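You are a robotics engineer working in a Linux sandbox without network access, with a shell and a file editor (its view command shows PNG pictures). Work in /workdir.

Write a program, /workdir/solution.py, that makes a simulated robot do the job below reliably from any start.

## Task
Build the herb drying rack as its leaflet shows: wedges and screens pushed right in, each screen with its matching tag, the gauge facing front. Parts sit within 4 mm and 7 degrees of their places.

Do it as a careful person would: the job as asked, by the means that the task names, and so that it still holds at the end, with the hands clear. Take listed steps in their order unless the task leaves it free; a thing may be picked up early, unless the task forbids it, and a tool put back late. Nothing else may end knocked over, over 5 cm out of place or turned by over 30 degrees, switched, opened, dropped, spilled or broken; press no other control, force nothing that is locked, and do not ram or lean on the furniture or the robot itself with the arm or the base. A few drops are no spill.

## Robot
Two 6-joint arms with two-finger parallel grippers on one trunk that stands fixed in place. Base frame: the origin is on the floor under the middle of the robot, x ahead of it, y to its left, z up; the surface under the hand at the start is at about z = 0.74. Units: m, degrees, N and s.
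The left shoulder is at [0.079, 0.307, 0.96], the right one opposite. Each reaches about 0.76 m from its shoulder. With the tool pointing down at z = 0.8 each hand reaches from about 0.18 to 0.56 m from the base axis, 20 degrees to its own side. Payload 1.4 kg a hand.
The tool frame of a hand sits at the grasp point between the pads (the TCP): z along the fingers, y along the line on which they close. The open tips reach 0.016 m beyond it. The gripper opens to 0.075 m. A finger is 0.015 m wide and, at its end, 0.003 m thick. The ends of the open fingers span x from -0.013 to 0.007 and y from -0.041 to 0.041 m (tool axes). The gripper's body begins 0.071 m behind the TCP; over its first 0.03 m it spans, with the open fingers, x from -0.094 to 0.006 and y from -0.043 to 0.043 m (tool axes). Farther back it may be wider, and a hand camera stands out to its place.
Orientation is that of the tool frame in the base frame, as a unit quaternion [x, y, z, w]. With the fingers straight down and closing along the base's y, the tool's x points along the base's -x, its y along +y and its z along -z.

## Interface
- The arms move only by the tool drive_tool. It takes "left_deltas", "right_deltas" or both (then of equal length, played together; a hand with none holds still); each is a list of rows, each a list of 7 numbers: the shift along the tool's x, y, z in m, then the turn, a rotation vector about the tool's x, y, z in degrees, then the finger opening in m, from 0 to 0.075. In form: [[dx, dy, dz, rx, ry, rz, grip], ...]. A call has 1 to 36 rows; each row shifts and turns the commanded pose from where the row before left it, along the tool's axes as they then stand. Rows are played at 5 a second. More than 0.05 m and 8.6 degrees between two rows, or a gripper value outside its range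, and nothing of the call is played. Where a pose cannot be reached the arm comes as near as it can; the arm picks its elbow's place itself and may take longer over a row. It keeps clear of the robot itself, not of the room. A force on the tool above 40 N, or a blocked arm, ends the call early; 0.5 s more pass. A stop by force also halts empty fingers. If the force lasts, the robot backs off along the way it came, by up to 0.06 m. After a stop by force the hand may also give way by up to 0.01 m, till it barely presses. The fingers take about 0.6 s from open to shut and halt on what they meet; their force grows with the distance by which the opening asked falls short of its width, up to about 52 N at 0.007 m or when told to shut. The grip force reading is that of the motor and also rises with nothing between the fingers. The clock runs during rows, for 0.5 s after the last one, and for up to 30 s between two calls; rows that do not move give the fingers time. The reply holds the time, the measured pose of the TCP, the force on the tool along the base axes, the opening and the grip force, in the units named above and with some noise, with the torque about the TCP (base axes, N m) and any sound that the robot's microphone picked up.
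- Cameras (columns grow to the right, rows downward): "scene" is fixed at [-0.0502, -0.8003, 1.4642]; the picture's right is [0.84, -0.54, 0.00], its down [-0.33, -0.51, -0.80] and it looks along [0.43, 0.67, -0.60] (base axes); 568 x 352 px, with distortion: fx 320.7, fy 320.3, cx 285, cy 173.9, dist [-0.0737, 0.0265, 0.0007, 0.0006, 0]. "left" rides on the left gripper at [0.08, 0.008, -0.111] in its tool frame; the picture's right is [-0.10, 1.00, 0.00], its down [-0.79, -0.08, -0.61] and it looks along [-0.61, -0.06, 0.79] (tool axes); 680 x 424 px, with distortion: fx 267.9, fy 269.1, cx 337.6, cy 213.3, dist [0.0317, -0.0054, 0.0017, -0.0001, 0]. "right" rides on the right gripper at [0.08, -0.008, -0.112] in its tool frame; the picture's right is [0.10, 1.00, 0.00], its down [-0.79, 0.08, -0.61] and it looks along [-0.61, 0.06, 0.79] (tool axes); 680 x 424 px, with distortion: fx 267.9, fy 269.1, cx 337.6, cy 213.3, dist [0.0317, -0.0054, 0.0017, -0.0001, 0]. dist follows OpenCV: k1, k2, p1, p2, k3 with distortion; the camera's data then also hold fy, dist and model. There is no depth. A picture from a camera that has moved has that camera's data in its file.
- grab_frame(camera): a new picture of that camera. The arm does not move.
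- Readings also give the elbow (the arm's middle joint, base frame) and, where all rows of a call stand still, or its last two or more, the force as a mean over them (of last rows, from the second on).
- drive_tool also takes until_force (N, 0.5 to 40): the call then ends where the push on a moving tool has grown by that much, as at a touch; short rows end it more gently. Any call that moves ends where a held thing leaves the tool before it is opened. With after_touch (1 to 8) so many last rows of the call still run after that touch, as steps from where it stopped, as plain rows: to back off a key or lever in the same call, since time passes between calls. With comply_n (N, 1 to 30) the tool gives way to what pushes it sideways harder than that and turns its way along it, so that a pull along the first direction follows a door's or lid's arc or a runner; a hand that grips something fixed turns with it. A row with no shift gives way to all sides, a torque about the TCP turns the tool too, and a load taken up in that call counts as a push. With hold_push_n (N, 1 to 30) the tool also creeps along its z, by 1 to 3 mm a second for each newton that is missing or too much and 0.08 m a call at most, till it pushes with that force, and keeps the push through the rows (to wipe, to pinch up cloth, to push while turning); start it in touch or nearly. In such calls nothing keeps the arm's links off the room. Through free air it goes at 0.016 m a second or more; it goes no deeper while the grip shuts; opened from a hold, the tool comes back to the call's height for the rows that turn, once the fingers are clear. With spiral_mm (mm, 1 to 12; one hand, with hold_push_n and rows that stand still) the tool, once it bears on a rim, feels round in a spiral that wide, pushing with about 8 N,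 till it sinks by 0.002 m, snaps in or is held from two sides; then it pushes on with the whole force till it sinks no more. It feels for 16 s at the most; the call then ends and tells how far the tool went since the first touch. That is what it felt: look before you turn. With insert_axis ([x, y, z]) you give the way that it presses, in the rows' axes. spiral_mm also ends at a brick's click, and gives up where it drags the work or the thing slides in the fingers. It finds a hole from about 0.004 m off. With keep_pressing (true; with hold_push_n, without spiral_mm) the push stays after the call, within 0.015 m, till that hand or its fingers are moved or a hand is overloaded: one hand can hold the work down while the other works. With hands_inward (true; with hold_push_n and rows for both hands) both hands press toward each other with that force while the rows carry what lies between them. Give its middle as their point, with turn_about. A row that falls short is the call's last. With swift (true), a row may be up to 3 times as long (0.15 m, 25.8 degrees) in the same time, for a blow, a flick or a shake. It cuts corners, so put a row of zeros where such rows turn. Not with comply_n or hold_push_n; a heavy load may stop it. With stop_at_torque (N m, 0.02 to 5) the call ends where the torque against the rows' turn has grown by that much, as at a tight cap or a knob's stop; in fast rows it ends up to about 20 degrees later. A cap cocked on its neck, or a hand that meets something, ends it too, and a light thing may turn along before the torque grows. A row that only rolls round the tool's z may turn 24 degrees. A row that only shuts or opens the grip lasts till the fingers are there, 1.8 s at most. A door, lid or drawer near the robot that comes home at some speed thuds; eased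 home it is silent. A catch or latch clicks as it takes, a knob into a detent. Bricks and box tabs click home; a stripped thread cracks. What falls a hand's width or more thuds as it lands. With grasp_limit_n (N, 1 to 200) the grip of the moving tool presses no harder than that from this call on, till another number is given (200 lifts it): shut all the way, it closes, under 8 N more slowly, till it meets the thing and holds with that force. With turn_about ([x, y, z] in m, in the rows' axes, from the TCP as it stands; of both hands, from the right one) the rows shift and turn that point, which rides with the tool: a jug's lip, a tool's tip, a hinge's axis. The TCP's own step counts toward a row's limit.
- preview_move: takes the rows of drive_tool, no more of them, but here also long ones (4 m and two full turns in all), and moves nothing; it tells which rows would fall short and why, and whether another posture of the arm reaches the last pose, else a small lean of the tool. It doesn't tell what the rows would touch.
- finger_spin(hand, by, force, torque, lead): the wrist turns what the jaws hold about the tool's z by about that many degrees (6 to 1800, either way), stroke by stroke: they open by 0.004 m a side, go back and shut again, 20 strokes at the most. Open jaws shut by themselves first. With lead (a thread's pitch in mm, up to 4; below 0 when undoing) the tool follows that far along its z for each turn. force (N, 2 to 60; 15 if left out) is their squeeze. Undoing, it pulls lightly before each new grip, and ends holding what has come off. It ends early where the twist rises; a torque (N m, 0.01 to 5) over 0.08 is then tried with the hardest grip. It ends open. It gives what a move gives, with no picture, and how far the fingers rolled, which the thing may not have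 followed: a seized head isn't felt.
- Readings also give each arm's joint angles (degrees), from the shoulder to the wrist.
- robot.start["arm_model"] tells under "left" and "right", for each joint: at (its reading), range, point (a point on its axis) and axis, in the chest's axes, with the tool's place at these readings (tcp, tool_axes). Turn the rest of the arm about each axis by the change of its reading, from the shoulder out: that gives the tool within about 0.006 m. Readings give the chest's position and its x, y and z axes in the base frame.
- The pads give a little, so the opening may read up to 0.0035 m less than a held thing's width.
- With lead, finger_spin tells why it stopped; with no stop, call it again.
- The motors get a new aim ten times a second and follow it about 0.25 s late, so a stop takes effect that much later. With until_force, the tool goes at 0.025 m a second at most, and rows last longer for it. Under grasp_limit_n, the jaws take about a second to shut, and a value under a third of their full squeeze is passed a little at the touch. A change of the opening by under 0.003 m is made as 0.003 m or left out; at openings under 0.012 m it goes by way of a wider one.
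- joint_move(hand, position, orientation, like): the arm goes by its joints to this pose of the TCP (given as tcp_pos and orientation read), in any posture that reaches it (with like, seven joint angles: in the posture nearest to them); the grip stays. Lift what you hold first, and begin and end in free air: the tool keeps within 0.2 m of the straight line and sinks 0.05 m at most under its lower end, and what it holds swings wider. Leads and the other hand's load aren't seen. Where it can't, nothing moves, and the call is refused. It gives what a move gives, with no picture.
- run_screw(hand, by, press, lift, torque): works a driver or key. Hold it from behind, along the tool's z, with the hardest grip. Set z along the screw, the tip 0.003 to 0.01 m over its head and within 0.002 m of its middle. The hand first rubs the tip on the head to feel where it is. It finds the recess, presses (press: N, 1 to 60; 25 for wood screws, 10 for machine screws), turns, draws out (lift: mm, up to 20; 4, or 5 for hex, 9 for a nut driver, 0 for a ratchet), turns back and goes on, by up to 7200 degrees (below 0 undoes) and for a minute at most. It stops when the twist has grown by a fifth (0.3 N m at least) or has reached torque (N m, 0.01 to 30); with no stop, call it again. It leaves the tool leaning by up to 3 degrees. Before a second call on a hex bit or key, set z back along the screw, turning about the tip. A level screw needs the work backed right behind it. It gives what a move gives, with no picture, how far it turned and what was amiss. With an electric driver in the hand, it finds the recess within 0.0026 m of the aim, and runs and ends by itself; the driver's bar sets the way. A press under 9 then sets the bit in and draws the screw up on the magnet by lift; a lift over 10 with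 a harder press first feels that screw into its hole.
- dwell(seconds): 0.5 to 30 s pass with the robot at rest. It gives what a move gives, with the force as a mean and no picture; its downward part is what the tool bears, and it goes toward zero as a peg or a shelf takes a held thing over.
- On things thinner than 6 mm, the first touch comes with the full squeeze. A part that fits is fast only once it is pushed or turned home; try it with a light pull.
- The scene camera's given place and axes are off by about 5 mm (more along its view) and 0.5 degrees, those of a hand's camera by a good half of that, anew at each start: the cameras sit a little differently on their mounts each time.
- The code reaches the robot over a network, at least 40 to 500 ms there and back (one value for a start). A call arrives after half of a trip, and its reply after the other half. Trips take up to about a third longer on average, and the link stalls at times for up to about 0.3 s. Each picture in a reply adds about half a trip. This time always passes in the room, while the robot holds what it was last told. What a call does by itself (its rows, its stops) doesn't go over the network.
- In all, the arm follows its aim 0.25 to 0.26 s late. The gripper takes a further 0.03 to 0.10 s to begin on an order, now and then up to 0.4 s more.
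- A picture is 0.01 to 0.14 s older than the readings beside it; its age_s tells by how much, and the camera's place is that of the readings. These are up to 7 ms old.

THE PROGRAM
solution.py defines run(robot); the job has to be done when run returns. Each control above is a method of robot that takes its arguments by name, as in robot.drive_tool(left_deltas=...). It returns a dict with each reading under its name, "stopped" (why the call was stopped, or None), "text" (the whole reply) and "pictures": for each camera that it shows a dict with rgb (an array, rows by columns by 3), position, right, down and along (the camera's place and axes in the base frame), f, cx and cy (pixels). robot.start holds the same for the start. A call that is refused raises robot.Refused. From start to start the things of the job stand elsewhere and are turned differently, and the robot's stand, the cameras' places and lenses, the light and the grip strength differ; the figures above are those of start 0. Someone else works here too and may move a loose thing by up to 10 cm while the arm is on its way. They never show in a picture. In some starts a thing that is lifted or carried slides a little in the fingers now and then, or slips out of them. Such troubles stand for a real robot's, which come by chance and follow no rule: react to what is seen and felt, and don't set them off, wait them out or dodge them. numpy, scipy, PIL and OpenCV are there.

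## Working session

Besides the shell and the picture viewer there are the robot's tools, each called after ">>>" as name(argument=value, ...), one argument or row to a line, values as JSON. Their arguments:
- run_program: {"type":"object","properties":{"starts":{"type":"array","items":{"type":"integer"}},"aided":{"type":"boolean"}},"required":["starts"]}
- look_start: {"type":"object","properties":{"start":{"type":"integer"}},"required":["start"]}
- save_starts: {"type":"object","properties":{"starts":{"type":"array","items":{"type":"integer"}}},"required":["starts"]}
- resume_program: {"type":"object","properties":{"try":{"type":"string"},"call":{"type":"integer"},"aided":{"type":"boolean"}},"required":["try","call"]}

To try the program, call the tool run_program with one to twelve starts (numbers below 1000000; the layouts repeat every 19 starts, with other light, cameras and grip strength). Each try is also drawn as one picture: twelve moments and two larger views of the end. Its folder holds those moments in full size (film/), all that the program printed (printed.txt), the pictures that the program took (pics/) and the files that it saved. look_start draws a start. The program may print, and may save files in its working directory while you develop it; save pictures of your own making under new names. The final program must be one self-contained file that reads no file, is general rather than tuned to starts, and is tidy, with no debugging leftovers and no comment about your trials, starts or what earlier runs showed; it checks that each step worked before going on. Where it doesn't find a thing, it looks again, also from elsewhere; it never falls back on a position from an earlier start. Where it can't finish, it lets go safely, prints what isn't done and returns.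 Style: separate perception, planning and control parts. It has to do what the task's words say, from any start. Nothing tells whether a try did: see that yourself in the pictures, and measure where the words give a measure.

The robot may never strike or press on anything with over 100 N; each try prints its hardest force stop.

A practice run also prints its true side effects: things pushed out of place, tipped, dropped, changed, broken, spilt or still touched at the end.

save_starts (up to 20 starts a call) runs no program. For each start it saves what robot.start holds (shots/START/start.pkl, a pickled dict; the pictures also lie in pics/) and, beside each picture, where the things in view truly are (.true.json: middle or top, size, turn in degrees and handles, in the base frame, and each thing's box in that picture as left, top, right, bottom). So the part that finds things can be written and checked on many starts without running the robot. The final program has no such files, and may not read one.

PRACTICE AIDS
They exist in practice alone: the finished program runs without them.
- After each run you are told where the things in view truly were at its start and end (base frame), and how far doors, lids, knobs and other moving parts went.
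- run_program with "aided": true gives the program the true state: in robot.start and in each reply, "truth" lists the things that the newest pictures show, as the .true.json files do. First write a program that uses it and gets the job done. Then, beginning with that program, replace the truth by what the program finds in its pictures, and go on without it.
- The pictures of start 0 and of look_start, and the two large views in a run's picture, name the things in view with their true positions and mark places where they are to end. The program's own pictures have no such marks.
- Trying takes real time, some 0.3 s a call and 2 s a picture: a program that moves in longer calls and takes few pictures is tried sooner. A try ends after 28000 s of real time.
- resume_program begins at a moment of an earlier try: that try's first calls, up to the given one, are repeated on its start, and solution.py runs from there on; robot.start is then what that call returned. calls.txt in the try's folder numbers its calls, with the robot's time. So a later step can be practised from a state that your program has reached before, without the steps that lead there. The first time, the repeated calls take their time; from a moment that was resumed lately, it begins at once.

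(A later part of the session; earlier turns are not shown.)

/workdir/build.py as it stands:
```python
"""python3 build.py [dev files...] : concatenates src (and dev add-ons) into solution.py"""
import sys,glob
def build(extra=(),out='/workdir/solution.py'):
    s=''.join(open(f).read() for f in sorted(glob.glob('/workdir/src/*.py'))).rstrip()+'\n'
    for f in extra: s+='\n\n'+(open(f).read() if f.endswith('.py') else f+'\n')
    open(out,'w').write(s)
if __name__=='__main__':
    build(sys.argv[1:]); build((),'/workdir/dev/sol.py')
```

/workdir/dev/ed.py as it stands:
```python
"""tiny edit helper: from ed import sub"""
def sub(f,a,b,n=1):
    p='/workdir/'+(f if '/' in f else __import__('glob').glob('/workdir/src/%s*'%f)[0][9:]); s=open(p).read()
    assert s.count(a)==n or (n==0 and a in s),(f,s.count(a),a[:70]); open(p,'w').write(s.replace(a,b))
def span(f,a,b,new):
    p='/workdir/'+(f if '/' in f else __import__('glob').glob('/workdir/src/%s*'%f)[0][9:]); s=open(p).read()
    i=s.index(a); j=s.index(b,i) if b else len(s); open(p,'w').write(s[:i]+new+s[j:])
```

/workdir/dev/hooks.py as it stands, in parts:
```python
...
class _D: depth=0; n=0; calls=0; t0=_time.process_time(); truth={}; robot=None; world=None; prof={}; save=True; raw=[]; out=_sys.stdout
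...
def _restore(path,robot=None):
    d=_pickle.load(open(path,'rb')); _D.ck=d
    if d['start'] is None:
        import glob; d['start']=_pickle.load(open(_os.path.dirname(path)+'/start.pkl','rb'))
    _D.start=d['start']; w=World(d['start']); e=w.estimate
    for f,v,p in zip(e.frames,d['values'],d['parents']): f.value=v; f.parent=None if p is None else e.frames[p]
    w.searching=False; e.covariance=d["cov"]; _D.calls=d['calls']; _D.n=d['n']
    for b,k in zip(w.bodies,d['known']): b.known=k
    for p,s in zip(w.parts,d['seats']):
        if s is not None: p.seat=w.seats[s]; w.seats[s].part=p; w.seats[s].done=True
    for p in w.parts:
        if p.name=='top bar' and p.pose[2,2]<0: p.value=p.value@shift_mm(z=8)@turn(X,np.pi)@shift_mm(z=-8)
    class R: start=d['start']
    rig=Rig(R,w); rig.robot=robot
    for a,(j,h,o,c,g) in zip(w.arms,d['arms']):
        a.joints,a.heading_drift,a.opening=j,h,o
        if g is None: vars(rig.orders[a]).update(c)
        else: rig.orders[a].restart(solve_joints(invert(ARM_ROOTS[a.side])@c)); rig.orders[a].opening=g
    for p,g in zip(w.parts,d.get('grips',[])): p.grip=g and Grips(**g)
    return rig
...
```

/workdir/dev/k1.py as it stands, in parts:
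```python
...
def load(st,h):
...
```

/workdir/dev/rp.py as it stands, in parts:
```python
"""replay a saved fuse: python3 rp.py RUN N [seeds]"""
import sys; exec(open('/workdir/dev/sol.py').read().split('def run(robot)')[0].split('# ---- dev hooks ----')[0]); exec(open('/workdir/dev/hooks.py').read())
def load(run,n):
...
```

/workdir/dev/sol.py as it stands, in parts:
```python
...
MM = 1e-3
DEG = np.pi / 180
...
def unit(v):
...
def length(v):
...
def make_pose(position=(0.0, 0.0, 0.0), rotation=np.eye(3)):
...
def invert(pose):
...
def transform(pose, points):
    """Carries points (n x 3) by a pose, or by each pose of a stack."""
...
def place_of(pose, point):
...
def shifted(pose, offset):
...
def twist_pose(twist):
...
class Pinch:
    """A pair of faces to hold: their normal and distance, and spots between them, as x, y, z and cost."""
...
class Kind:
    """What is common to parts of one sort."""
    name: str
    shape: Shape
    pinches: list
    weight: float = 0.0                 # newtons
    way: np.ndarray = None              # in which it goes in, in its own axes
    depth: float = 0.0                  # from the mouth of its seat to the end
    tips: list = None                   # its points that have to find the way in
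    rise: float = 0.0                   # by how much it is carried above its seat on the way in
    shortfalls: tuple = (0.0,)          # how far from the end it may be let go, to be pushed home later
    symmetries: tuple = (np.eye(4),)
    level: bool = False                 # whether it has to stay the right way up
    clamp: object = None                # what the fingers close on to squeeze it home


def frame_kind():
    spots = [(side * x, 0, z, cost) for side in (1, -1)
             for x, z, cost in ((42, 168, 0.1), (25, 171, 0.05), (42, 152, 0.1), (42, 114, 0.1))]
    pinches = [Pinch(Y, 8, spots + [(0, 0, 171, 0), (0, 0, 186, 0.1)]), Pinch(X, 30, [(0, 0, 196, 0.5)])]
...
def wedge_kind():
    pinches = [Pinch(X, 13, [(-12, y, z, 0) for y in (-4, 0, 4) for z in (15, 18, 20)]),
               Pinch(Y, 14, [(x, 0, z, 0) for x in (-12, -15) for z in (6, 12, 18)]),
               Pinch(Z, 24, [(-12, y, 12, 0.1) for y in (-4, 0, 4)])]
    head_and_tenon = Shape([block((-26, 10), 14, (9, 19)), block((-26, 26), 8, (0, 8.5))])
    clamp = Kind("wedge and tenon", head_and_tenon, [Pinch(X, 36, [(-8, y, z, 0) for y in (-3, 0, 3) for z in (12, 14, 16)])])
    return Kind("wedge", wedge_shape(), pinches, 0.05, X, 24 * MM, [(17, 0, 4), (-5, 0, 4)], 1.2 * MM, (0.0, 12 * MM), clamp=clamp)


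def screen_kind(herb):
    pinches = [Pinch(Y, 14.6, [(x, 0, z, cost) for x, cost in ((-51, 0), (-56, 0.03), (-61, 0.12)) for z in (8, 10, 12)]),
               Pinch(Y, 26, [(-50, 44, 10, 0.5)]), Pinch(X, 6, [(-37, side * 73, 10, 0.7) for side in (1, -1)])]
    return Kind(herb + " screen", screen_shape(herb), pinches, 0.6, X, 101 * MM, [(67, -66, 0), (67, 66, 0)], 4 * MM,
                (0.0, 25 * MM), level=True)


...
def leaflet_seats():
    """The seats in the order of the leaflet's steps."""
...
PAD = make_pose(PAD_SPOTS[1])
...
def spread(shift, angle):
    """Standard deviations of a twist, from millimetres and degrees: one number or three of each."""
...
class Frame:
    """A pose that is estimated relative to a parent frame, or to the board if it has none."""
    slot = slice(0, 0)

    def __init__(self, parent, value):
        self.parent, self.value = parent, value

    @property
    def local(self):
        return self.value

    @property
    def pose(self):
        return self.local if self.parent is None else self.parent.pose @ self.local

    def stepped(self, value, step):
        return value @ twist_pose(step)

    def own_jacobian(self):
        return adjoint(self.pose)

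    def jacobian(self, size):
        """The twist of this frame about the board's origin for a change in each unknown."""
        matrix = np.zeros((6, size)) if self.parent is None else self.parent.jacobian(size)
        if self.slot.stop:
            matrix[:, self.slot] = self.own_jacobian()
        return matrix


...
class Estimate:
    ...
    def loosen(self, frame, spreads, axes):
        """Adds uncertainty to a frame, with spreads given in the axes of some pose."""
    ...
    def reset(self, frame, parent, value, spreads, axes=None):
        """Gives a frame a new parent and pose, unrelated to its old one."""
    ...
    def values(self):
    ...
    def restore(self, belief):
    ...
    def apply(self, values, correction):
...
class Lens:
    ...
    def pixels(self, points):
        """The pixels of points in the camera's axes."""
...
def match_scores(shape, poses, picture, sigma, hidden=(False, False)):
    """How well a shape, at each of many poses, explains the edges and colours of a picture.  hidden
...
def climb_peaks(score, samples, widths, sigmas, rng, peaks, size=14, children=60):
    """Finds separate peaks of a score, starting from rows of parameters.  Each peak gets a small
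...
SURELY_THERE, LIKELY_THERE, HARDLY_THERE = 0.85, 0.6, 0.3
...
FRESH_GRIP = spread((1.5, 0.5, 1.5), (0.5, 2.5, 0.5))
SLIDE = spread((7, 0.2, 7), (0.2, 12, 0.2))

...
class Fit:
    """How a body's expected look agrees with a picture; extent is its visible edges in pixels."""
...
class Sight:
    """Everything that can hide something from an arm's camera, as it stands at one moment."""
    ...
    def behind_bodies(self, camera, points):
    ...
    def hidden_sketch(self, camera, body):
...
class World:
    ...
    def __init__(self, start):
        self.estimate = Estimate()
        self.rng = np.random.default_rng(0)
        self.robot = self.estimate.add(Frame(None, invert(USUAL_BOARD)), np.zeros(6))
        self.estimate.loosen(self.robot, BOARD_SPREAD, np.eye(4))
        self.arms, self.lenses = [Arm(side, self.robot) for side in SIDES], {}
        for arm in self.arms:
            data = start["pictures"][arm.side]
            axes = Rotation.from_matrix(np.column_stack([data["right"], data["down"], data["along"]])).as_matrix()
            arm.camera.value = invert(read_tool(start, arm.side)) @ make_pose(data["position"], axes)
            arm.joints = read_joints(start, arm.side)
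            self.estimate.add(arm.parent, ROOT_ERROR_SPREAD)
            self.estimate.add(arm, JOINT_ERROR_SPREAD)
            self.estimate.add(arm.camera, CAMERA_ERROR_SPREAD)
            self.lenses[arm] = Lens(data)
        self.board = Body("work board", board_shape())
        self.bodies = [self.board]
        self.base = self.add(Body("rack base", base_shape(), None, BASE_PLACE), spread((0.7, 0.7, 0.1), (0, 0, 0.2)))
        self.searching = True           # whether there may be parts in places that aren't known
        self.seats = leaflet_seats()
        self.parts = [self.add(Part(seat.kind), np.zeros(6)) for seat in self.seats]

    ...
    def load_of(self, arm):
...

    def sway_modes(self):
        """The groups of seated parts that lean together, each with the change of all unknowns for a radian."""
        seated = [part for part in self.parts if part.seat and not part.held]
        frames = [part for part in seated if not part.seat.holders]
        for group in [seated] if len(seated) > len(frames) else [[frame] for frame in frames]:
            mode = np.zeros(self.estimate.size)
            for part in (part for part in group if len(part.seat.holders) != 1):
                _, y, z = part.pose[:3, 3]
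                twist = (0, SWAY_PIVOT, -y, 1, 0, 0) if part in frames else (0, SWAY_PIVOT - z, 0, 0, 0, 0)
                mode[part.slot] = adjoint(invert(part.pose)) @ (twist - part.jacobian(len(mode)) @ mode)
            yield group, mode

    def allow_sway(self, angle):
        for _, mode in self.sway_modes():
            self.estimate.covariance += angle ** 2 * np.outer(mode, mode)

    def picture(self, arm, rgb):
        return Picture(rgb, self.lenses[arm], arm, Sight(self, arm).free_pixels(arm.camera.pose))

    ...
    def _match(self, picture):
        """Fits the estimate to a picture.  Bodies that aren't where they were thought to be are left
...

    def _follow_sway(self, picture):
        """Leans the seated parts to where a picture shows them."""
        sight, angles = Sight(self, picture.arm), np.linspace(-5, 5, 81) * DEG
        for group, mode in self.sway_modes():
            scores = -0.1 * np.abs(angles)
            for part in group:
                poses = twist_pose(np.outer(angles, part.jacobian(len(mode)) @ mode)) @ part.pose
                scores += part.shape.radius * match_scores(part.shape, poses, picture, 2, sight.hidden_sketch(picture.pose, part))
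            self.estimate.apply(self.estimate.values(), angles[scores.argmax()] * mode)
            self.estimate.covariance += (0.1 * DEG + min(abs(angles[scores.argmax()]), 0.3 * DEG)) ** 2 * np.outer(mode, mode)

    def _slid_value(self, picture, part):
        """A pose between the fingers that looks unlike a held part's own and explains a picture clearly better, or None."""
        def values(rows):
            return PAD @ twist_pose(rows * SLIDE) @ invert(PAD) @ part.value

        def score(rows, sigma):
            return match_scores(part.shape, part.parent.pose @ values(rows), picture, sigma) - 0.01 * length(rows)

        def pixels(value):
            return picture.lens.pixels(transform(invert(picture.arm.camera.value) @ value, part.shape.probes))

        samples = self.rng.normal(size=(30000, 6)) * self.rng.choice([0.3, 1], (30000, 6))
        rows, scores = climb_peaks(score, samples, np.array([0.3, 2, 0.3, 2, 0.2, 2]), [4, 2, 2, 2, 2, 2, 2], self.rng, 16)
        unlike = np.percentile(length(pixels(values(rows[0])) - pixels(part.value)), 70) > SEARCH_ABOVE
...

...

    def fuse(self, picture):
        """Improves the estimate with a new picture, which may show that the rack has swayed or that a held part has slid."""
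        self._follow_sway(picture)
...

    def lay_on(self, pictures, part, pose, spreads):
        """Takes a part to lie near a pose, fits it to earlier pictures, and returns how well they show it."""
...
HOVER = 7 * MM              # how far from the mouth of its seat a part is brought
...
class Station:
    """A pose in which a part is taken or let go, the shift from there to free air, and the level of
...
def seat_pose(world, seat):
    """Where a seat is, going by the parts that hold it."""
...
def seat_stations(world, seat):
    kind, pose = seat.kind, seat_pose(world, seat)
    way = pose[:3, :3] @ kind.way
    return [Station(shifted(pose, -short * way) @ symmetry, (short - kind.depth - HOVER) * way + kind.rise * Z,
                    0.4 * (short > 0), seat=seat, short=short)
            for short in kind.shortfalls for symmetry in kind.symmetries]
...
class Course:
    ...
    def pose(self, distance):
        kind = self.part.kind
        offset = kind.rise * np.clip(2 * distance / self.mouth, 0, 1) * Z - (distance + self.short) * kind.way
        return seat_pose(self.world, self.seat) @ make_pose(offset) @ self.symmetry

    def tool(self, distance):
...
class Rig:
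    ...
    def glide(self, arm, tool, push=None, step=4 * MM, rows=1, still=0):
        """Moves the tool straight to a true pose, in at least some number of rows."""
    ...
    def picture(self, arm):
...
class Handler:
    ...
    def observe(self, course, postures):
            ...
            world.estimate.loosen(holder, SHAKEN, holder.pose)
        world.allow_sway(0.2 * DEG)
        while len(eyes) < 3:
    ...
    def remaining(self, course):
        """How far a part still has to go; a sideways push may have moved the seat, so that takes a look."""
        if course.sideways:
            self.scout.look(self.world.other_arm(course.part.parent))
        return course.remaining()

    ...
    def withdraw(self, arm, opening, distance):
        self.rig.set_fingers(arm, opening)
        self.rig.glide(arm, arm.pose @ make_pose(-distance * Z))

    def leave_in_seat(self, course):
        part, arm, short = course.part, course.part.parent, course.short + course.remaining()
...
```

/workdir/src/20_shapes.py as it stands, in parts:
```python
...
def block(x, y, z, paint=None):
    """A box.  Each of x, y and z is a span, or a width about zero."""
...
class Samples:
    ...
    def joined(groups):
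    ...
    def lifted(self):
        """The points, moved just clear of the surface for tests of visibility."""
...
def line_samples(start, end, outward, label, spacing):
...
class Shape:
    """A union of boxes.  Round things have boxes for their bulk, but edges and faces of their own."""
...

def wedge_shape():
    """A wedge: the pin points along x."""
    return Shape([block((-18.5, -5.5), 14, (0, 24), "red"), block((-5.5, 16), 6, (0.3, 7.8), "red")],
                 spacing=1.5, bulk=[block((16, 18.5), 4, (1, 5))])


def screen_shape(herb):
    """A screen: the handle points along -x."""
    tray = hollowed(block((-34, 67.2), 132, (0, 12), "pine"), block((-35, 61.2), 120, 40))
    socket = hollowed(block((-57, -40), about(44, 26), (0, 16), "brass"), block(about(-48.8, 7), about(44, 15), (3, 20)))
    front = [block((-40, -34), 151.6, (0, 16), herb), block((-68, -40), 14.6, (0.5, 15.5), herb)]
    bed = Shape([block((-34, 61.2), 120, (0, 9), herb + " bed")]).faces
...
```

View /workdir/v/a.png

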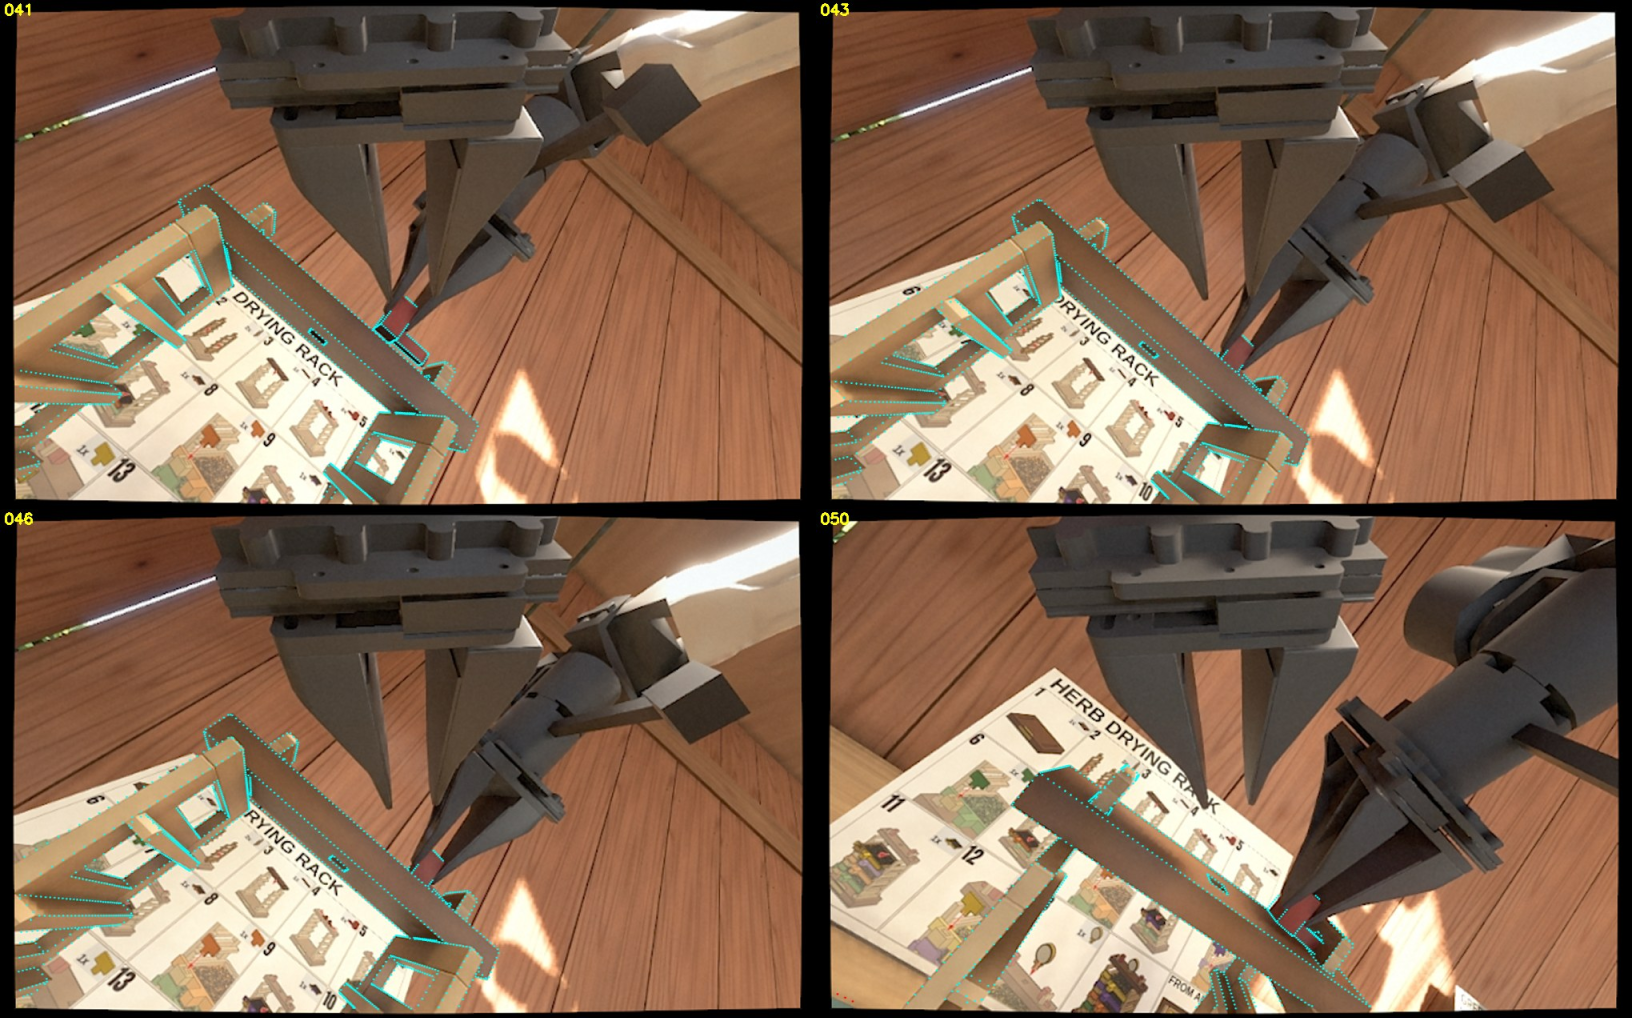

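```bash
cd /workdir && cat > dev/zr.py <<'E'
"""zr.py RUN size n,x,y,half ... : zoomed raw crops (x,y in the 0.8-scale sheet) -> v/a.png"""
import sys,cv2,numpy as np,glob,pickle
run=glob.glob('/workdir/runs/'+sys.argv[1]+'*')[0]; size=int(sys.argv[2]); ims=[]
for a in sys.argv[3:]:
    n,x,y,h=map(int,a.split(',')); im=pickle.load(open(f'{run}/bad_{n:03d}.pkl','rb'))['rgb'][::-1,::-1,::-1]; x,y=int(x/1.2),int(y/1.2)
    im=cv2.copyMakeBorder(np.ascontiguousarray(im),h,h,h,h,0); im=(255*(im/255.)**0.6).astype(np.uint8)
    ims.append(cv2.resize(im[y:y+2*h,x:x+2*h],(size,size),interpolation=cv2.INTER_CUBIC))
cv2.imwrite('/workdir/v/a.png',np.hstack(ims))
E
python3 dev/zr.py 024 480 38,440,285,45 39,470,290,55 41,410,335,45
```

```text
(no output)
```

View /workdir/v/a.png

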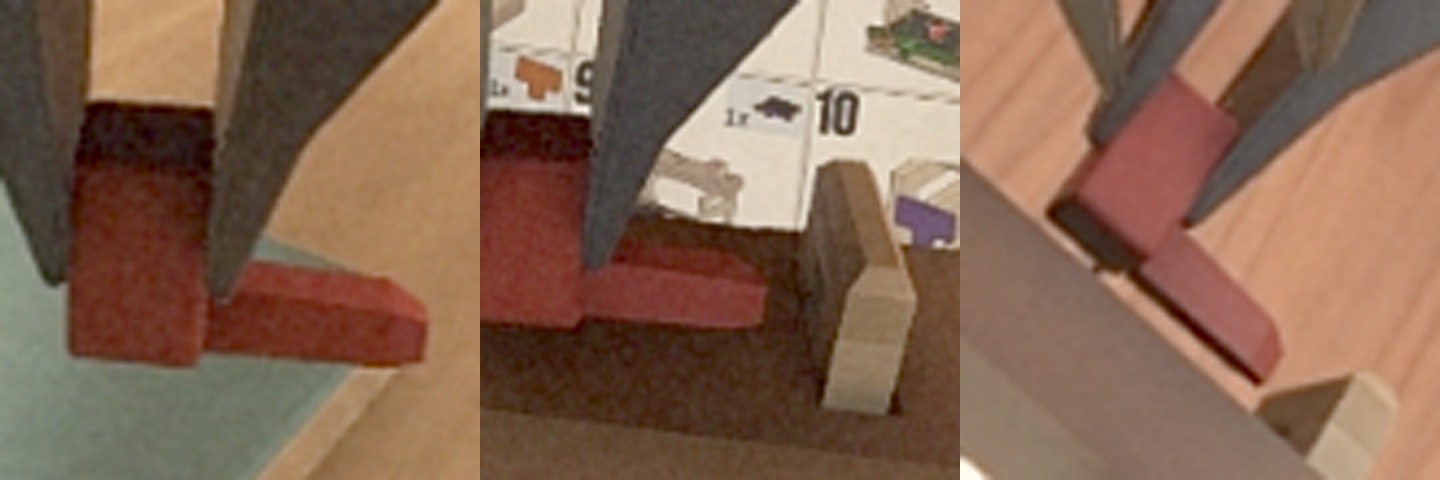

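```bash
cd /workdir/dev && cat > /tmp/e1.py <<'E'
from ed import *
span('20','def wedge_shape','def screen_shape','''def wedge_shape():
    """A wedge: the pin points along x, and ends in a bevel."""
    root, tip = (np.array([(x, -y, 0.3), (x, y, 0.3), (x, y, z), (x, -y, z)]) * MM for x, y, z in ((14.8, 3, 7.8), (18.5, 1.8, 5)))
    middle = np.array([12, 0, 4]) * MM
    bevel = [line_samples(start, end, unit(start + end - 2 * middle), 1000 + number, 1.5 * MM)
             for number, (start, end) in enumerate([*zip(root, tip), *zip(tip, np.roll(tip, 1, 0))])]
    return Shape([block((-18.5, -5.5), 14, (0, 24), "red"), block((-5.5, 14.8), 6, (0.3, 7.8), "red")],
                 spacing=1.5, bulk=[block((14.8, 18.5), 3.6, (0.3, 5))], round_edges=bevel)


''')
sub('25','    rise: float = 0.0                   # by how much it is carried above its seat on the way in\n',
 '    rises: tuple = ((0, 0),)            # millimetres from the end, and by how many it is carried above its way there\n')
sub('25','''    clamp: object = None                # what the fingers close on to squeeze it home
''','''    clamp: object = None                # what the fingers close on to squeeze it home

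    def offset(self, distance):
        """Where it is, in its seat's axes, on the way in at a distance from the end."""
        return np.interp(distance, *np.transpose(self.rises) * MM) * Z - distance * self.way
''')
sub('25','[(17, 0, 4), (-5, 0, 4)], 1.2 * MM, (0.0, 12 * MM), clamp=clamp)','[(17, 0, 4), (-5, 0, 4)],\n                ((19, 0), (26, 0.8), (31, 5)), (19 * MM,), clamp=clamp)')
sub('25','block((-26, 10), 14, (9, 19)), block((-26, 26), 8, (0, 8.5))','block((-28, 12), 14, (9, 19)), block((-28, 28), 8, (0, 8.5))')
sub('25','Pinch(X, 36, [(-8','Pinch(X, 40, [(-8')
sub('25','''[(67, -66, 0), (67, 66, 0)], 4 * MM,
                (0.0, 25 * MM), level=True)''','''[(67, -66, 0), (67, 66, 0)],
                ((25, 0), (60, 4)), (0.0, 25 * MM), level=True)''')
sub('52','''    way = pose[:3, :3] @ kind.way
    return [Station(shifted(pose, -short * way) @ symmetry, (short - kind.depth - HOVER) * way + kind.rise * Z,
''','''    return [Station(pose @ make_pose(kind.offset(short)) @ symmetry, pose[:3, :3] @ (kind.offset(kind.depth + HOVER) - kind.offset(short)),
''')
sub('52','''        kind = self.part.kind
        offset = kind.rise * np.clip(2 * distance / self.mouth, 0, 1) * Z - (distance + self.short) * kind.way
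        return seat_pose(self.world, self.seat) @ make_pose(offset) @ self.symmetry
''','''        return seat_pose(self.world, self.seat) @ make_pose(self.part.kind.offset(distance + self.short)) @ self.symmetry
''')
span('44','    def _follow_sway','    def _slid_value','''    def _mode_scores(self, picture, group, modes):
        """Rates rows of amounts of some changes of the unknowns by how well a group of bodies then fits a picture."""
        sight = Sight(self, picture.arm)
        placed = [(body.shape, body.pose, modes @ body.jacobian(self.estimate.size).T, sight.hidden_sketch(picture.pose, body))
                  for body in group]
        return lambda rows, sigma: sum(shape.radius * match_scores(shape, twist_pose(rows @ twists) @ pose, picture, sigma, hidden)
                                       for shape, pose, twists, hidden in placed)

    def _follow_sway(self, picture):
        """Leans the seated parts to where a picture shows them."""
        angles = np.linspace(-5, 5, 81) * DEG
        for group, mode in self.sway_modes():
            angle = angles[np.argmax(self._mode_scores(picture, group, mode[None])(angles[:, None], 2) - 0.1 * np.abs(angles))]
            self.estimate.apply(self.estimate.values(), angle * mode)
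            self.estimate.covariance += (0.1 * DEG + min(abs(angle), 0.3 * DEG)) ** 2 * np.outer(mode, mode)

    def _follow_rack(self, picture):
        """Slides the base over the board to where a picture shows the rack."""
        modes = np.vstack([(np.eye(self.estimate.size)[self.base.slot] * RACK_SHIFT[:, None])[RACK_SHIFT > 0],
                           *(2 * DEG * mode for _, mode in self.sway_modes())])
        fit = self._mode_scores(picture, [body for body in self.rack if not body.shape.small], modes)
        samples = self.rng.normal(size=(6000, len(modes))) * self.rng.choice([0.3, 1], (6000, len(modes)))
        rows, _ = climb_peaks(lambda rows, sigma: fit(rows, sigma) - 0.002 * length(rows), samples, np.full(len(modes), 0.4),
                              [8, 4, 4, 4, 2, 2, 2, 2], self.rng, 8)
        self.estimate.apply(self.estimate.values(), rows[0] @ modes)
        self.estimate.covariance += 0.1 ** 2 * modes.T @ modes

''')
span('44','    def fuse','    def lay_on','''    def _reconsider(self, picture, belief, change, bodies, least):
        """Matches a picture anew after a change to the belief before it, and keeps that if some bodies fit clearly better."""
        former = self.estimate.belief(), picture.matched, dict(picture.fits)
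        self.estimate.restore(belief)
        picture.pose = picture.arm.camera.pose
        change()
        changed = self.estimate.belief()
        picture.matched = self._match(picture)
        before, after = (Fit.joined([fits[body] for body in bodies]).score for fits in (former[2], picture.fits))
        if after > max(before + 0.05, least):
            return changed
        self.estimate.restore(former[0])
        picture.pose, picture.matched, picture.fits = picture.arm.camera.pose, *former[1:]
        return belief

    def fuse(self, picture):
        """Improves the estimate with a new picture, which may show that the rack has moved or that a held part has slid."""
        self._follow_sway(picture)
        belief, held = self.estimate.belief(), self.load_of(picture.arm)
        picture.matched = self._match(picture)
        rack = [picture.fits[body] for body in self.rack if picture.fits[body].extent > 300]
        if self.disturbed and rack and (not picture.matched or min(fit.score for fit in rack) < LIKELY_THERE):
            belief = self._reconsider(picture, belief, lambda: self._follow_rack(picture), list(picture.fits), 0.0)
        value = None if held is None else self._slid_value(picture, held)
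        if value is not None:
            self._reconsider(picture, belief, lambda: self.estimate.reset(held, held.parent, value, FRESH_GRIP, held.parent.pose @ PAD),
                             [held], LIKELY_THERE)

''')
span('44','    def sway_modes','        frames = [part','''    @property
    def rack(self):
        return [self.base, *(part for part in self.parts if part.seat and not part.held)]

    def sway_modes(self):
        """The groups of seated parts that lean together, each with the change of all unknowns for a radian."""
        seated = self.rack[1:]
''')
span('44','    def allow_sway','    def picture','''    def touch_rack(self):
        """Allows for the rack having been moved a little."""
        self.disturbed = True
        self.estimate.loosen(self.base, 0.05 * RACK_SHIFT, self.base.pose)
        for _, mode in self.sway_modes():
            self.estimate.covariance += (0.2 * DEG) ** 2 * np.outer(mode, mode)

''')
sub('44',"        self.seats = leaflet_seats()\n","        self.disturbed = False          # whether the rack has been touched\n        self.seats = leaflet_seats()\n")
sub('44',"SLIDE = spread","RACK_SHIFT = spread((8, 8, 0), (0, 0, 4))\nSLIDE = spread")
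sub('74','world.allow_sway(0.2 * DEG)','world.touch_rack()')
sub('74','''        if course.sideways:
''','''        if course.sideways:
            self.world.touch_rack()
''')
sub('74','''        self.rig.glide(arm, arm.pose @ make_pose(-distance * Z))
''','''        self.rig.glide(arm, arm.pose @ make_pose(-distance * Z))
        self.world.touch_rack()
''')
sub('dev/hooks.py','w.searching=False;','w.searching=False; w.disturbed=True;')
E
PYTHONPATH=. python3 /tmp/e1.py; cd ..; python3 build.py dev/hooks.py dev/traces.py dev/run_steps.py "CK='/workdir/runs/021_start0/ck_top_bar_c122.pkl';STEPS=2;MOST_MOVES=5;KEEP_ALL=True"; export OMP_NUM_THREADS=1 OPENBLAS_NUM_THREADS=1; for n in 53 49 38; do python3 dev/rp.py 024_start0 $n 2; done
```

```text
    3 c177  pic 53 right OK 0.72 wedw 0.66/0.5/192
    3 c177      LEAN 8.0
[ 0.  -0.3 -0.1  0.2 -0.9  0.3]
    6 c177  pic 53 right OK 0.72 wedw 0.65/0.5/192
[ 0.  -0.3 -0.1  0.2 -0.9  0.3]
    2 c166  pic 49 right OK 0.80 wedw 0.82/0.7/106
    2 c166      LEAN -7.5
    2 c166      in hand moved [-9.2  0.  13.4 -0.1  1.3  0.3]
[-9.2  0.  13.4 -0.1  1.3  0.3]
    3 c166  pic 49 right OK 0.81 wedw 0.81/0.7/115
    3 c166      in hand moved [-7.  -0.1 10.4  0.2  0.7  0.3]
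[-7.  -0.1 10.4  0.2  0.7  0.3]
    1 c130  pic 38 right OK 1.07 wedw 0.91/0.3/268
    1 c130      in hand moved [-0.  -0.2  0.4  0.2 -1.3  0.5]
[-0.  -0.2  0.4  0.2 -1.3  0.5]
    2 c130  pic 38 right OK 1.07 wedw 0.92/0.4/273
    2 c130      in hand moved [-6.2 -1.2 10.6 -0.1 -0.2  0.9]
[-6.2 -1.2 10.6 -0.1 -0.2  0.9]
```

```bash
cd /workdir && export OMP_NUM_THREADS=1 OPENBLAS_NUM_THREADS=1; cat > dev/t13.py <<'E'
import sys; sys.argv=sys.argv[:1]; __name__='x'; exec(open('/workdir/dev/rp.py').read())
_os.chdir('/workdir/v'); _D.save=False
def crop(w,pic,p,h=40,sc=8):
    c=pic.lens.pixels(place_of(invert(pic.pose),p.centre)).astype(int)
    im=(255*np.clip(pic.light,0,1)**(0.6/2.2)).astype(np.uint8)[:,:,::-1].copy(); im[~pic.free,0]=np.minimum(im[~pic.free,0].astype(int)+50,255)
    im=cv2.resize(im[c[1]-h:c[1]+h,c[0]-h:c[0]+h],None,fx=sc,fy=sc,interpolation=cv2.INTER_CUBIC)
    e=p.shape.edges; e=e[~Sight(w,pic.arm).behind_bodies(pic.pose,transform(p.pose,e.lifted()))]
    uv=pic.lens.pixels(transform(invert(pic.pose)@p.pose,e.points))
    for q in (uv-c+h+.5)*sc-.5: cv2.circle(im,(int(q[0]),int(q[1])),2,(255,255,0),-1)
    return im[::-1,::-1]
ims=[]
for seed in (0,1):
    w,arm,pic=load('024_start0',38); w.rng=np.random.default_rng(seed); p=w.load_of(arm); w.fuse(pic); ims.append(crop(w,pic,p))
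cv2.imwrite('a.png',np.hstack(ims))
E
python3 dev/t13.py
```

```text
    1 c130  pic 38 right OK 1.07 wedw 0.91/0.3/268
    1 c130      in hand moved [-0.  -0.2  0.4  0.2 -1.3  0.5]
    3 c130  pic 38 right OK 1.07 wedw 0.92/0.4/273
    3 c130      in hand moved [-6.2 -1.2 10.6 -0.1 -0.2  0.9]
```

View /workdir/v/a.png

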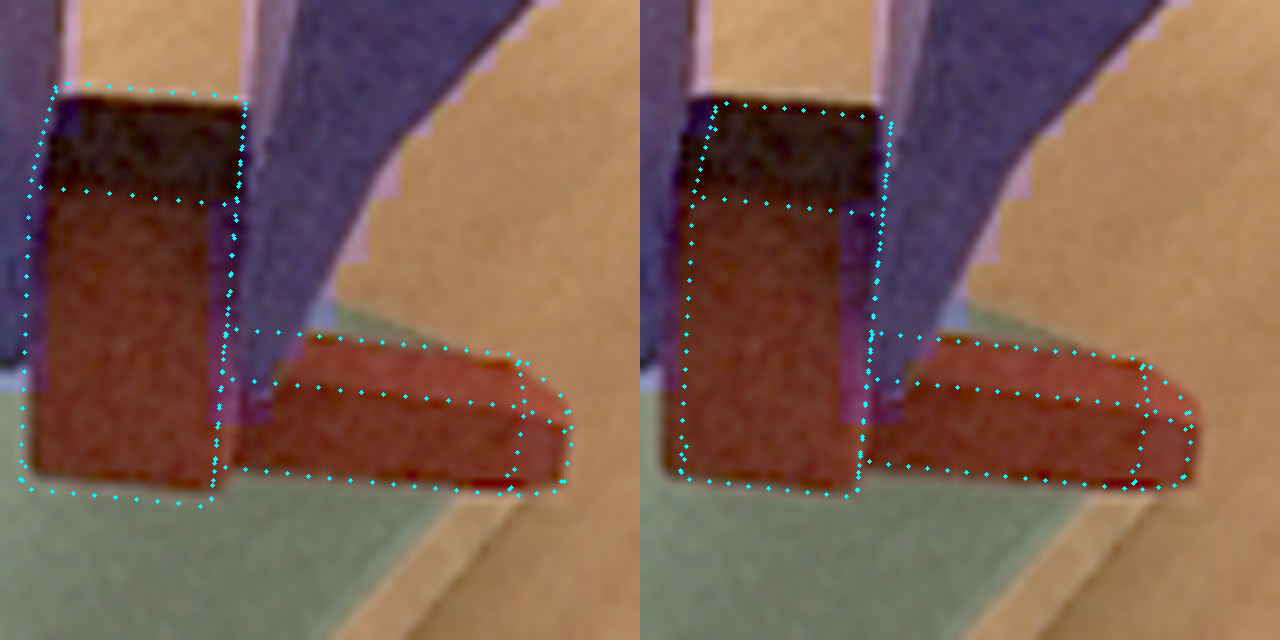

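```bash
cd /workdir/dev && cat > /tmp/e1.py <<'E'
from ed import *
sub('20','block((-18.5, -5.5), 14, (0, 24), "red"), block((-5.5, 14.8)','block((-18.1, -5.5), 13.3, (0.3, 23.6), "red"), block((-5.5, 14.8)')
sub('44','''            return match_scores(part.shape, part.parent.pose @ values(rows), picture, sigma) - 0.01 * length(rows)
''','''            oddness = 0.01 * length(rows) + 0.01 * np.abs((rows * SLIDE)[:, :3] @ sight) / MM
            return match_scores(part.shape, part.parent.pose @ values(rows), picture, sigma) - oddness
''')
sub('44','''        samples = self.rng.normal(size=(30000, 6)) * self''','''        sight = unit((PAD - picture.arm.camera.value)[:3, 3])
        samples = self.rng.normal(size=(30000, 6)) * self''')
E
PYTHONPATH=. python3 /tmp/e1.py; cd ..; python3 build.py dev/hooks.py dev/traces.py dev/run_steps.py "CK='/workdir/runs/021_start0/ck_top_bar_c122.pkl';STEPS=2;MOST_MOVES=5;KEEP_ALL=True"; export OMP_NUM_THREADS=1 OPENBLAS_NUM_THREADS=1; for n in 49 38; do python3 dev/rp.py 024_start0 $n 3; done
```

```text
    1 c166  pic 49 right OK 0.82 wedw 0.86/0.7/192
    1 c166      LEAN -7.5
[-0.3 -0.1 -0.1  0.1 -0.6 -0. ]
    2 c166  pic 49 right OK 0.82 wedw 0.86/0.7/192
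[-0.3 -0.1 -0.1  0.1 -0.6 -0. ]
    3 c166  pic 49 right OK 0.82 wedw 0.86/0.7/192
[-0.3 -0.1 -0.1  0.1 -0.6 -0. ]
    1 c130  pic 38 right OK 1.09 wedw 1.05/0.3/256
    1 c130      in hand moved [ 0.2 -0.1  0.1 -0.1 -1.3  0.3]
[ 0.2 -0.1  0.1 -0.1 -1.3  0.3]
    2 c130  pic 38 right OK 1.09 wedw 1.05/0.3/256
    2 c130      in hand moved [ 0.2 -0.1  0.1 -0.1 -1.3  0.3]
[ 0.2 -0.1  0.1 -0.1 -1.3  0.3]
    3 c130  pic 38 right OK 1.09 wedw 1.05/0.3/256
    3 c130      in hand moved [ 0.2 -0.1  0.1 -0.1 -1.3  0.3]
[ 0.2 -0.1  0.1 -0.1 -1.3  0.3]
```

>>> resume_program(
  try="021_start0",
  call=122,
  aided=true,
)

```text
start 0: the program ran to its end; ended at 439 s after 33 calls; force stops 0; side effects: none; picture: runs/025_start0/film.png
truly, at the start (base frame, m): side frame middle [0.575, 0.26, 0.872], turned -95.0 degrees; side frame middle [0.57, 0.208, 0.872], turned 85.0 degrees; top bar middle [0.474, -0.455, 0.76], turned -5.0 degrees; wedge key middle [0.4, -0.573, 0.752], turned 117.0 degrees; wedge key middle [0.257, -0.479, 0.764], turned 27.0 degrees; humidity gauge middle [0.498, -0.523, 0.788], turned -95.0 degrees; nettle screen middle [0.357, -0.32, 0.76], turned -95.0 degrees; nettle tag middle [0.366, 0.22, 0.771], turned -95.0 degrees; calendula screen middle [0.551, 0.075, 0.76], turned -95.0 degrees; calendula tag middle [0.371, 0.282, 0.771], turned -95.0 degrees; lavender screen middle [0.392, 0.089, 0.76], turned -95.0 degrees; lavender tag middle [0.435, 0.214, 0.771], turned -95.0 degrees; chamomile screen middle [0.516, -0.334, 0.76], turned -95.0 degrees; chamomile tag middle [0.441, 0.276, 0.771], turned -95.0 degrees; teal work board middle [0.452, -0.122, 0.757], turned -95.0 degrees; rack base middle [0.527,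 -0.129, 0.765], turned -95.0 degrees
truly, at the end (base frame, m): side frame middle [0.533, -0.059, 0.876], turned -95.0 degrees; side frame middle [0.52, -0.199, 0.876], turned 85.0 degrees; top bar middle [0.526, -0.129, 0.964], turned 85.0 degrees; wedge key middle [0.4, -0.573, 0.752], turned 117.0 degrees; wedge key middle [0.521, -0.183, 0.985], turned 85.0 degrees; humidity gauge middle [0.498, -0.523, 0.788], turned -95.0 degrees; nettle screen middle [0.357, -0.32, 0.76], turned -95.0 degrees; calendula screen middle [0.551, 0.075, 0.76], turned -95.0 degrees; lavender screen middle [0.392, 0.089, 0.76], turned -95.0 degrees; chamomile screen middle [0.516, -0.334, 0.76], turned -95.0 degrees; rack base middle [0.527, -0.129, 0.765], turned -95.0 degrees; teal work board middle [0.452, -0.122, 0.757], turned -95.0 degrees; herb drying rack leaflet middle [0.76, -0.136, 0.873], turned -98.0 degrees
Setback: no way was found to handle the wedge
Setback: no way was found to handle the wedge
Setback: no way was found to handle the wedge
Setback: no way was found to handle the wedge
GAVE UP right wedge
```

```bash
cd /workdir && ./lg 025 200 | head -100
```

```text
c122 ==== STEP right wedge
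c122 plan wedge r13 c0.70 (-158.0 -361.6 24.4|-58.9 -26.1 0.7) > (68.6 -42.4 244.4|-0.3 -25.3 -0.0) short 19
c122 plan wedge r13 c1.11 (-24.5 -446.8 17.2|30.9 -25.2 -0.3) > (68.3 -42.4 249.7|-0.3 -25.3 -0.0) short 19
c122 take wedge
c125 pic 37 right OK 1.08 wedw 0.99/0.3/344
c127 settle err [-0.3 0.1 -0.5] f [-0.3, 0.4, 0.6] 
c128 width 13.3 force 52
c129 settle err [-1.4 0.8 -2.1] f [0.2, 0.4, -1.7] 
c130 pic 38 right OK 1.08 wedw 0.90/0.2/267
c130 insert wedge
c132 travel err [-1.3 0.2 1. ] f [-2.5, -0.6, -0.4] 
c133 pic 39 right OK 0.73 wedw 0.76/0.5/254
c133 ERR wedge [-1.7 -0.8 1.4] tilt 1/1
c133 observe 
c136 pic 40 left OK 0.82 wedw 0.97/0.6/200
c136 seek 
c138 settle err [ 0.4 1.2 -0.2] f [1.5, 0.4, 1.8] rem 8.8/5 side [ 0.2 -0. -1.8 0.2 -0. -1.6]
c139 glide err [ 0. -0.5 0.8] f [4.8, 2.6, 3.6] rem -8.3/5 side [-0.3 0. 1.4 -0.3 -0. 1.2]
c140 pic 41 left OK 0.81 wedw 1.15/0.8/50
c140 LEAN -8.8
c140 -> True
c140 advance 
c141 relax err [-0.6 2.3 -0.3] f [-1.0, -0.7, 0.9] rem 2.3/5 side [-1. -0. 0.1 -0.9 0. -1.1]
c144 pic 42 right OK 0.79 wedw 0.81/0.5/270
c144 LEAN -0.8
c144 sits_right wedge
c146 pic 43 right OK 0.81 wedw 0.87/0.6/226
c146 -> False
c146 SEATED right wedge off (-19.1 -0.3 0.2|-0.6 0.2 0.2) nominal (-19.0 -1.3 0.5|-0.6 0.2 0.3)
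c146 plan push wedge None
c146 !! Setback no way was found to handle the wedge
c146 recover 
c147 sits_right wedge
c149 pic 44 right OK 0.85 wedw 1.08/0.8/313
c149 -> False
c149 SEATED right wedge off (-18.6 -0.3 0.3|-0.4 -0.6 0.6) nominal (-18.3 -1.2 0.6|-0.4 -0.5 0.7)
c149 plan push wedge None
c149 !! Setback no way was found to handle the wedge
c149 recover 
c150 sits_right wedge
c152 pic 45 right OK 0.88 wedw 1.15/0.7/343
c152 -> False
c152 SEATED right wedge off (-18.5 -0.2 0.3|-0.4 -1.0 0.7) nominal (-18.7 -1.1 0.6|-0.4 -1.1 0.9)
c152 plan push wedge None
c152 !! Setback no way was found to handle the wedge
c152 recover 
c153 sits_right wedge
c155 pic 46 right OK 0.87 wedw 0.86/0.8/316
c155 -> False
c155 SEATED right wedge off (-18.6 -0.2 0.2|-0.6 -1.3 0.7) nominal (-18.8 -1.2 0.6|-0.5 -1.4 0.8)
c155 plan push wedge None
c155 !! Setback no way was found to handle the wedge
c155 board (454.2 -121.7 752.1|-4.7 0.0 0.0)
c155 {'choose': (1, 3), 'plan_path': (7, 2), 'picture': (10, 0), 'fuse': (10, 5), 'take': (1, 2), 'ranked_views': (5, 3), 'observe': (1, 2), 'seek': (1, 1), 'advance': (1, 0), 'insert': (1, 5),
```

```bash
cd /workdir/dev && cat > /tmp/e1.py <<'E'
from ed import *
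sub('25','block((-28, 12), 14, (9, 19)), block((-28, 28), 8, (0, 8.5))','block((-32, 16), 14, (9, 19)), block((-32, 32), 8, (0, 8.5))')
sub('25','Pinch(X, 40, [(-8','Pinch(X, 48, [(-8')
E
PYTHONPATH=. python3 /tmp/e1.py; cd ..; python3 build.py dev/hooks.py dev/traces.py dev/run_steps.py "CK='/workdir/runs/021_start0/ck_top_bar_c122.pkl';STEPS=4;MOST_MOVES=5;KEEP_ALL=True"
```

```text
(no output)
```

>>> resume_program(
  try="021_start0",
  call=122,
  aided=true,
)

```text
start 0: the program ran to its end; ended at 791 s after 187 calls; force stops 0; side effects: none; picture: runs/026_start0/film.png
truly, at the start (base frame, m): side frame middle [0.575, 0.26, 0.872], turned -95.0 degrees; side frame middle [0.57, 0.208, 0.872], turned 85.0 degrees; top bar middle [0.474, -0.455, 0.76], turned -5.0 degrees; wedge key middle [0.4, -0.573, 0.752], turned 117.0 degrees; wedge key middle [0.257, -0.479, 0.764], turned 27.0 degrees; humidity gauge middle [0.498, -0.523, 0.788], turned -95.0 degrees; nettle screen middle [0.357, -0.32, 0.76], turned -95.0 degrees; nettle tag middle [0.366, 0.22, 0.771], turned -95.0 degrees; calendula screen middle [0.551, 0.075, 0.76], turned -95.0 degrees; calendula tag middle [0.371, 0.282, 0.771], turned -95.0 degrees; lavender screen middle [0.392, 0.089, 0.76], turned -95.0 degrees; lavender tag middle [0.435, 0.214, 0.771], turned -95.0 degrees; chamomile screen middle [0.516, -0.334, 0.76], turned -95.0 degrees; chamomile tag middle [0.441, 0.276, 0.771], turned -95.0 degrees; teal work board middle [0.452, -0.122, 0.757], turned -95.0 degrees; rack base middle [0.527, -0.129, 0.765], turned -95.0 degrees
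truly, at the end (base frame, m): side frame middle [0.533, -0.059, 0.876], turned -95.0 degrees; side frame middle [0.521, -0.199, 0.876], turned 85.0 degrees; top bar middle [0.527, -0.128, 0.964], turned 85.0 degrees; wedge key middle [0.534, -0.057, 0.984], turned -95.0 degrees; wedge key middle [0.521, -0.201, 0.985], turned 86.0 degrees; humidity gauge middle [0.498, -0.523, 0.788], turned -95.0 degrees; nettle screen middle [0.51, -0.128, 0.808], turned -95.0 degrees; nettle tag middle [0.418, -0.027, 0.766], turned -93.0 degrees; calendula screen middle [0.551, 0.075, 0.76], turned -95.0 degrees; lavender screen middle [0.392, 0.089, 0.76], turned -95.0 degrees; chamomile screen middle [0.516, -0.334, 0.76], turned -95.0 degrees; teal work board middle [0.452, -0.122, 0.757], turned -95.0 degrees; rack base middle [0.527, -0.129, 0.765], turned -95.0 degrees; herb drying rack leaflet middle [0.76, -0.136, 0.873], turned -98.0 degrees
Setback: the nettle tag has shifted in the fingers
Setback: the nettle tag isn't where it was
GAVE UP nettle tag
```

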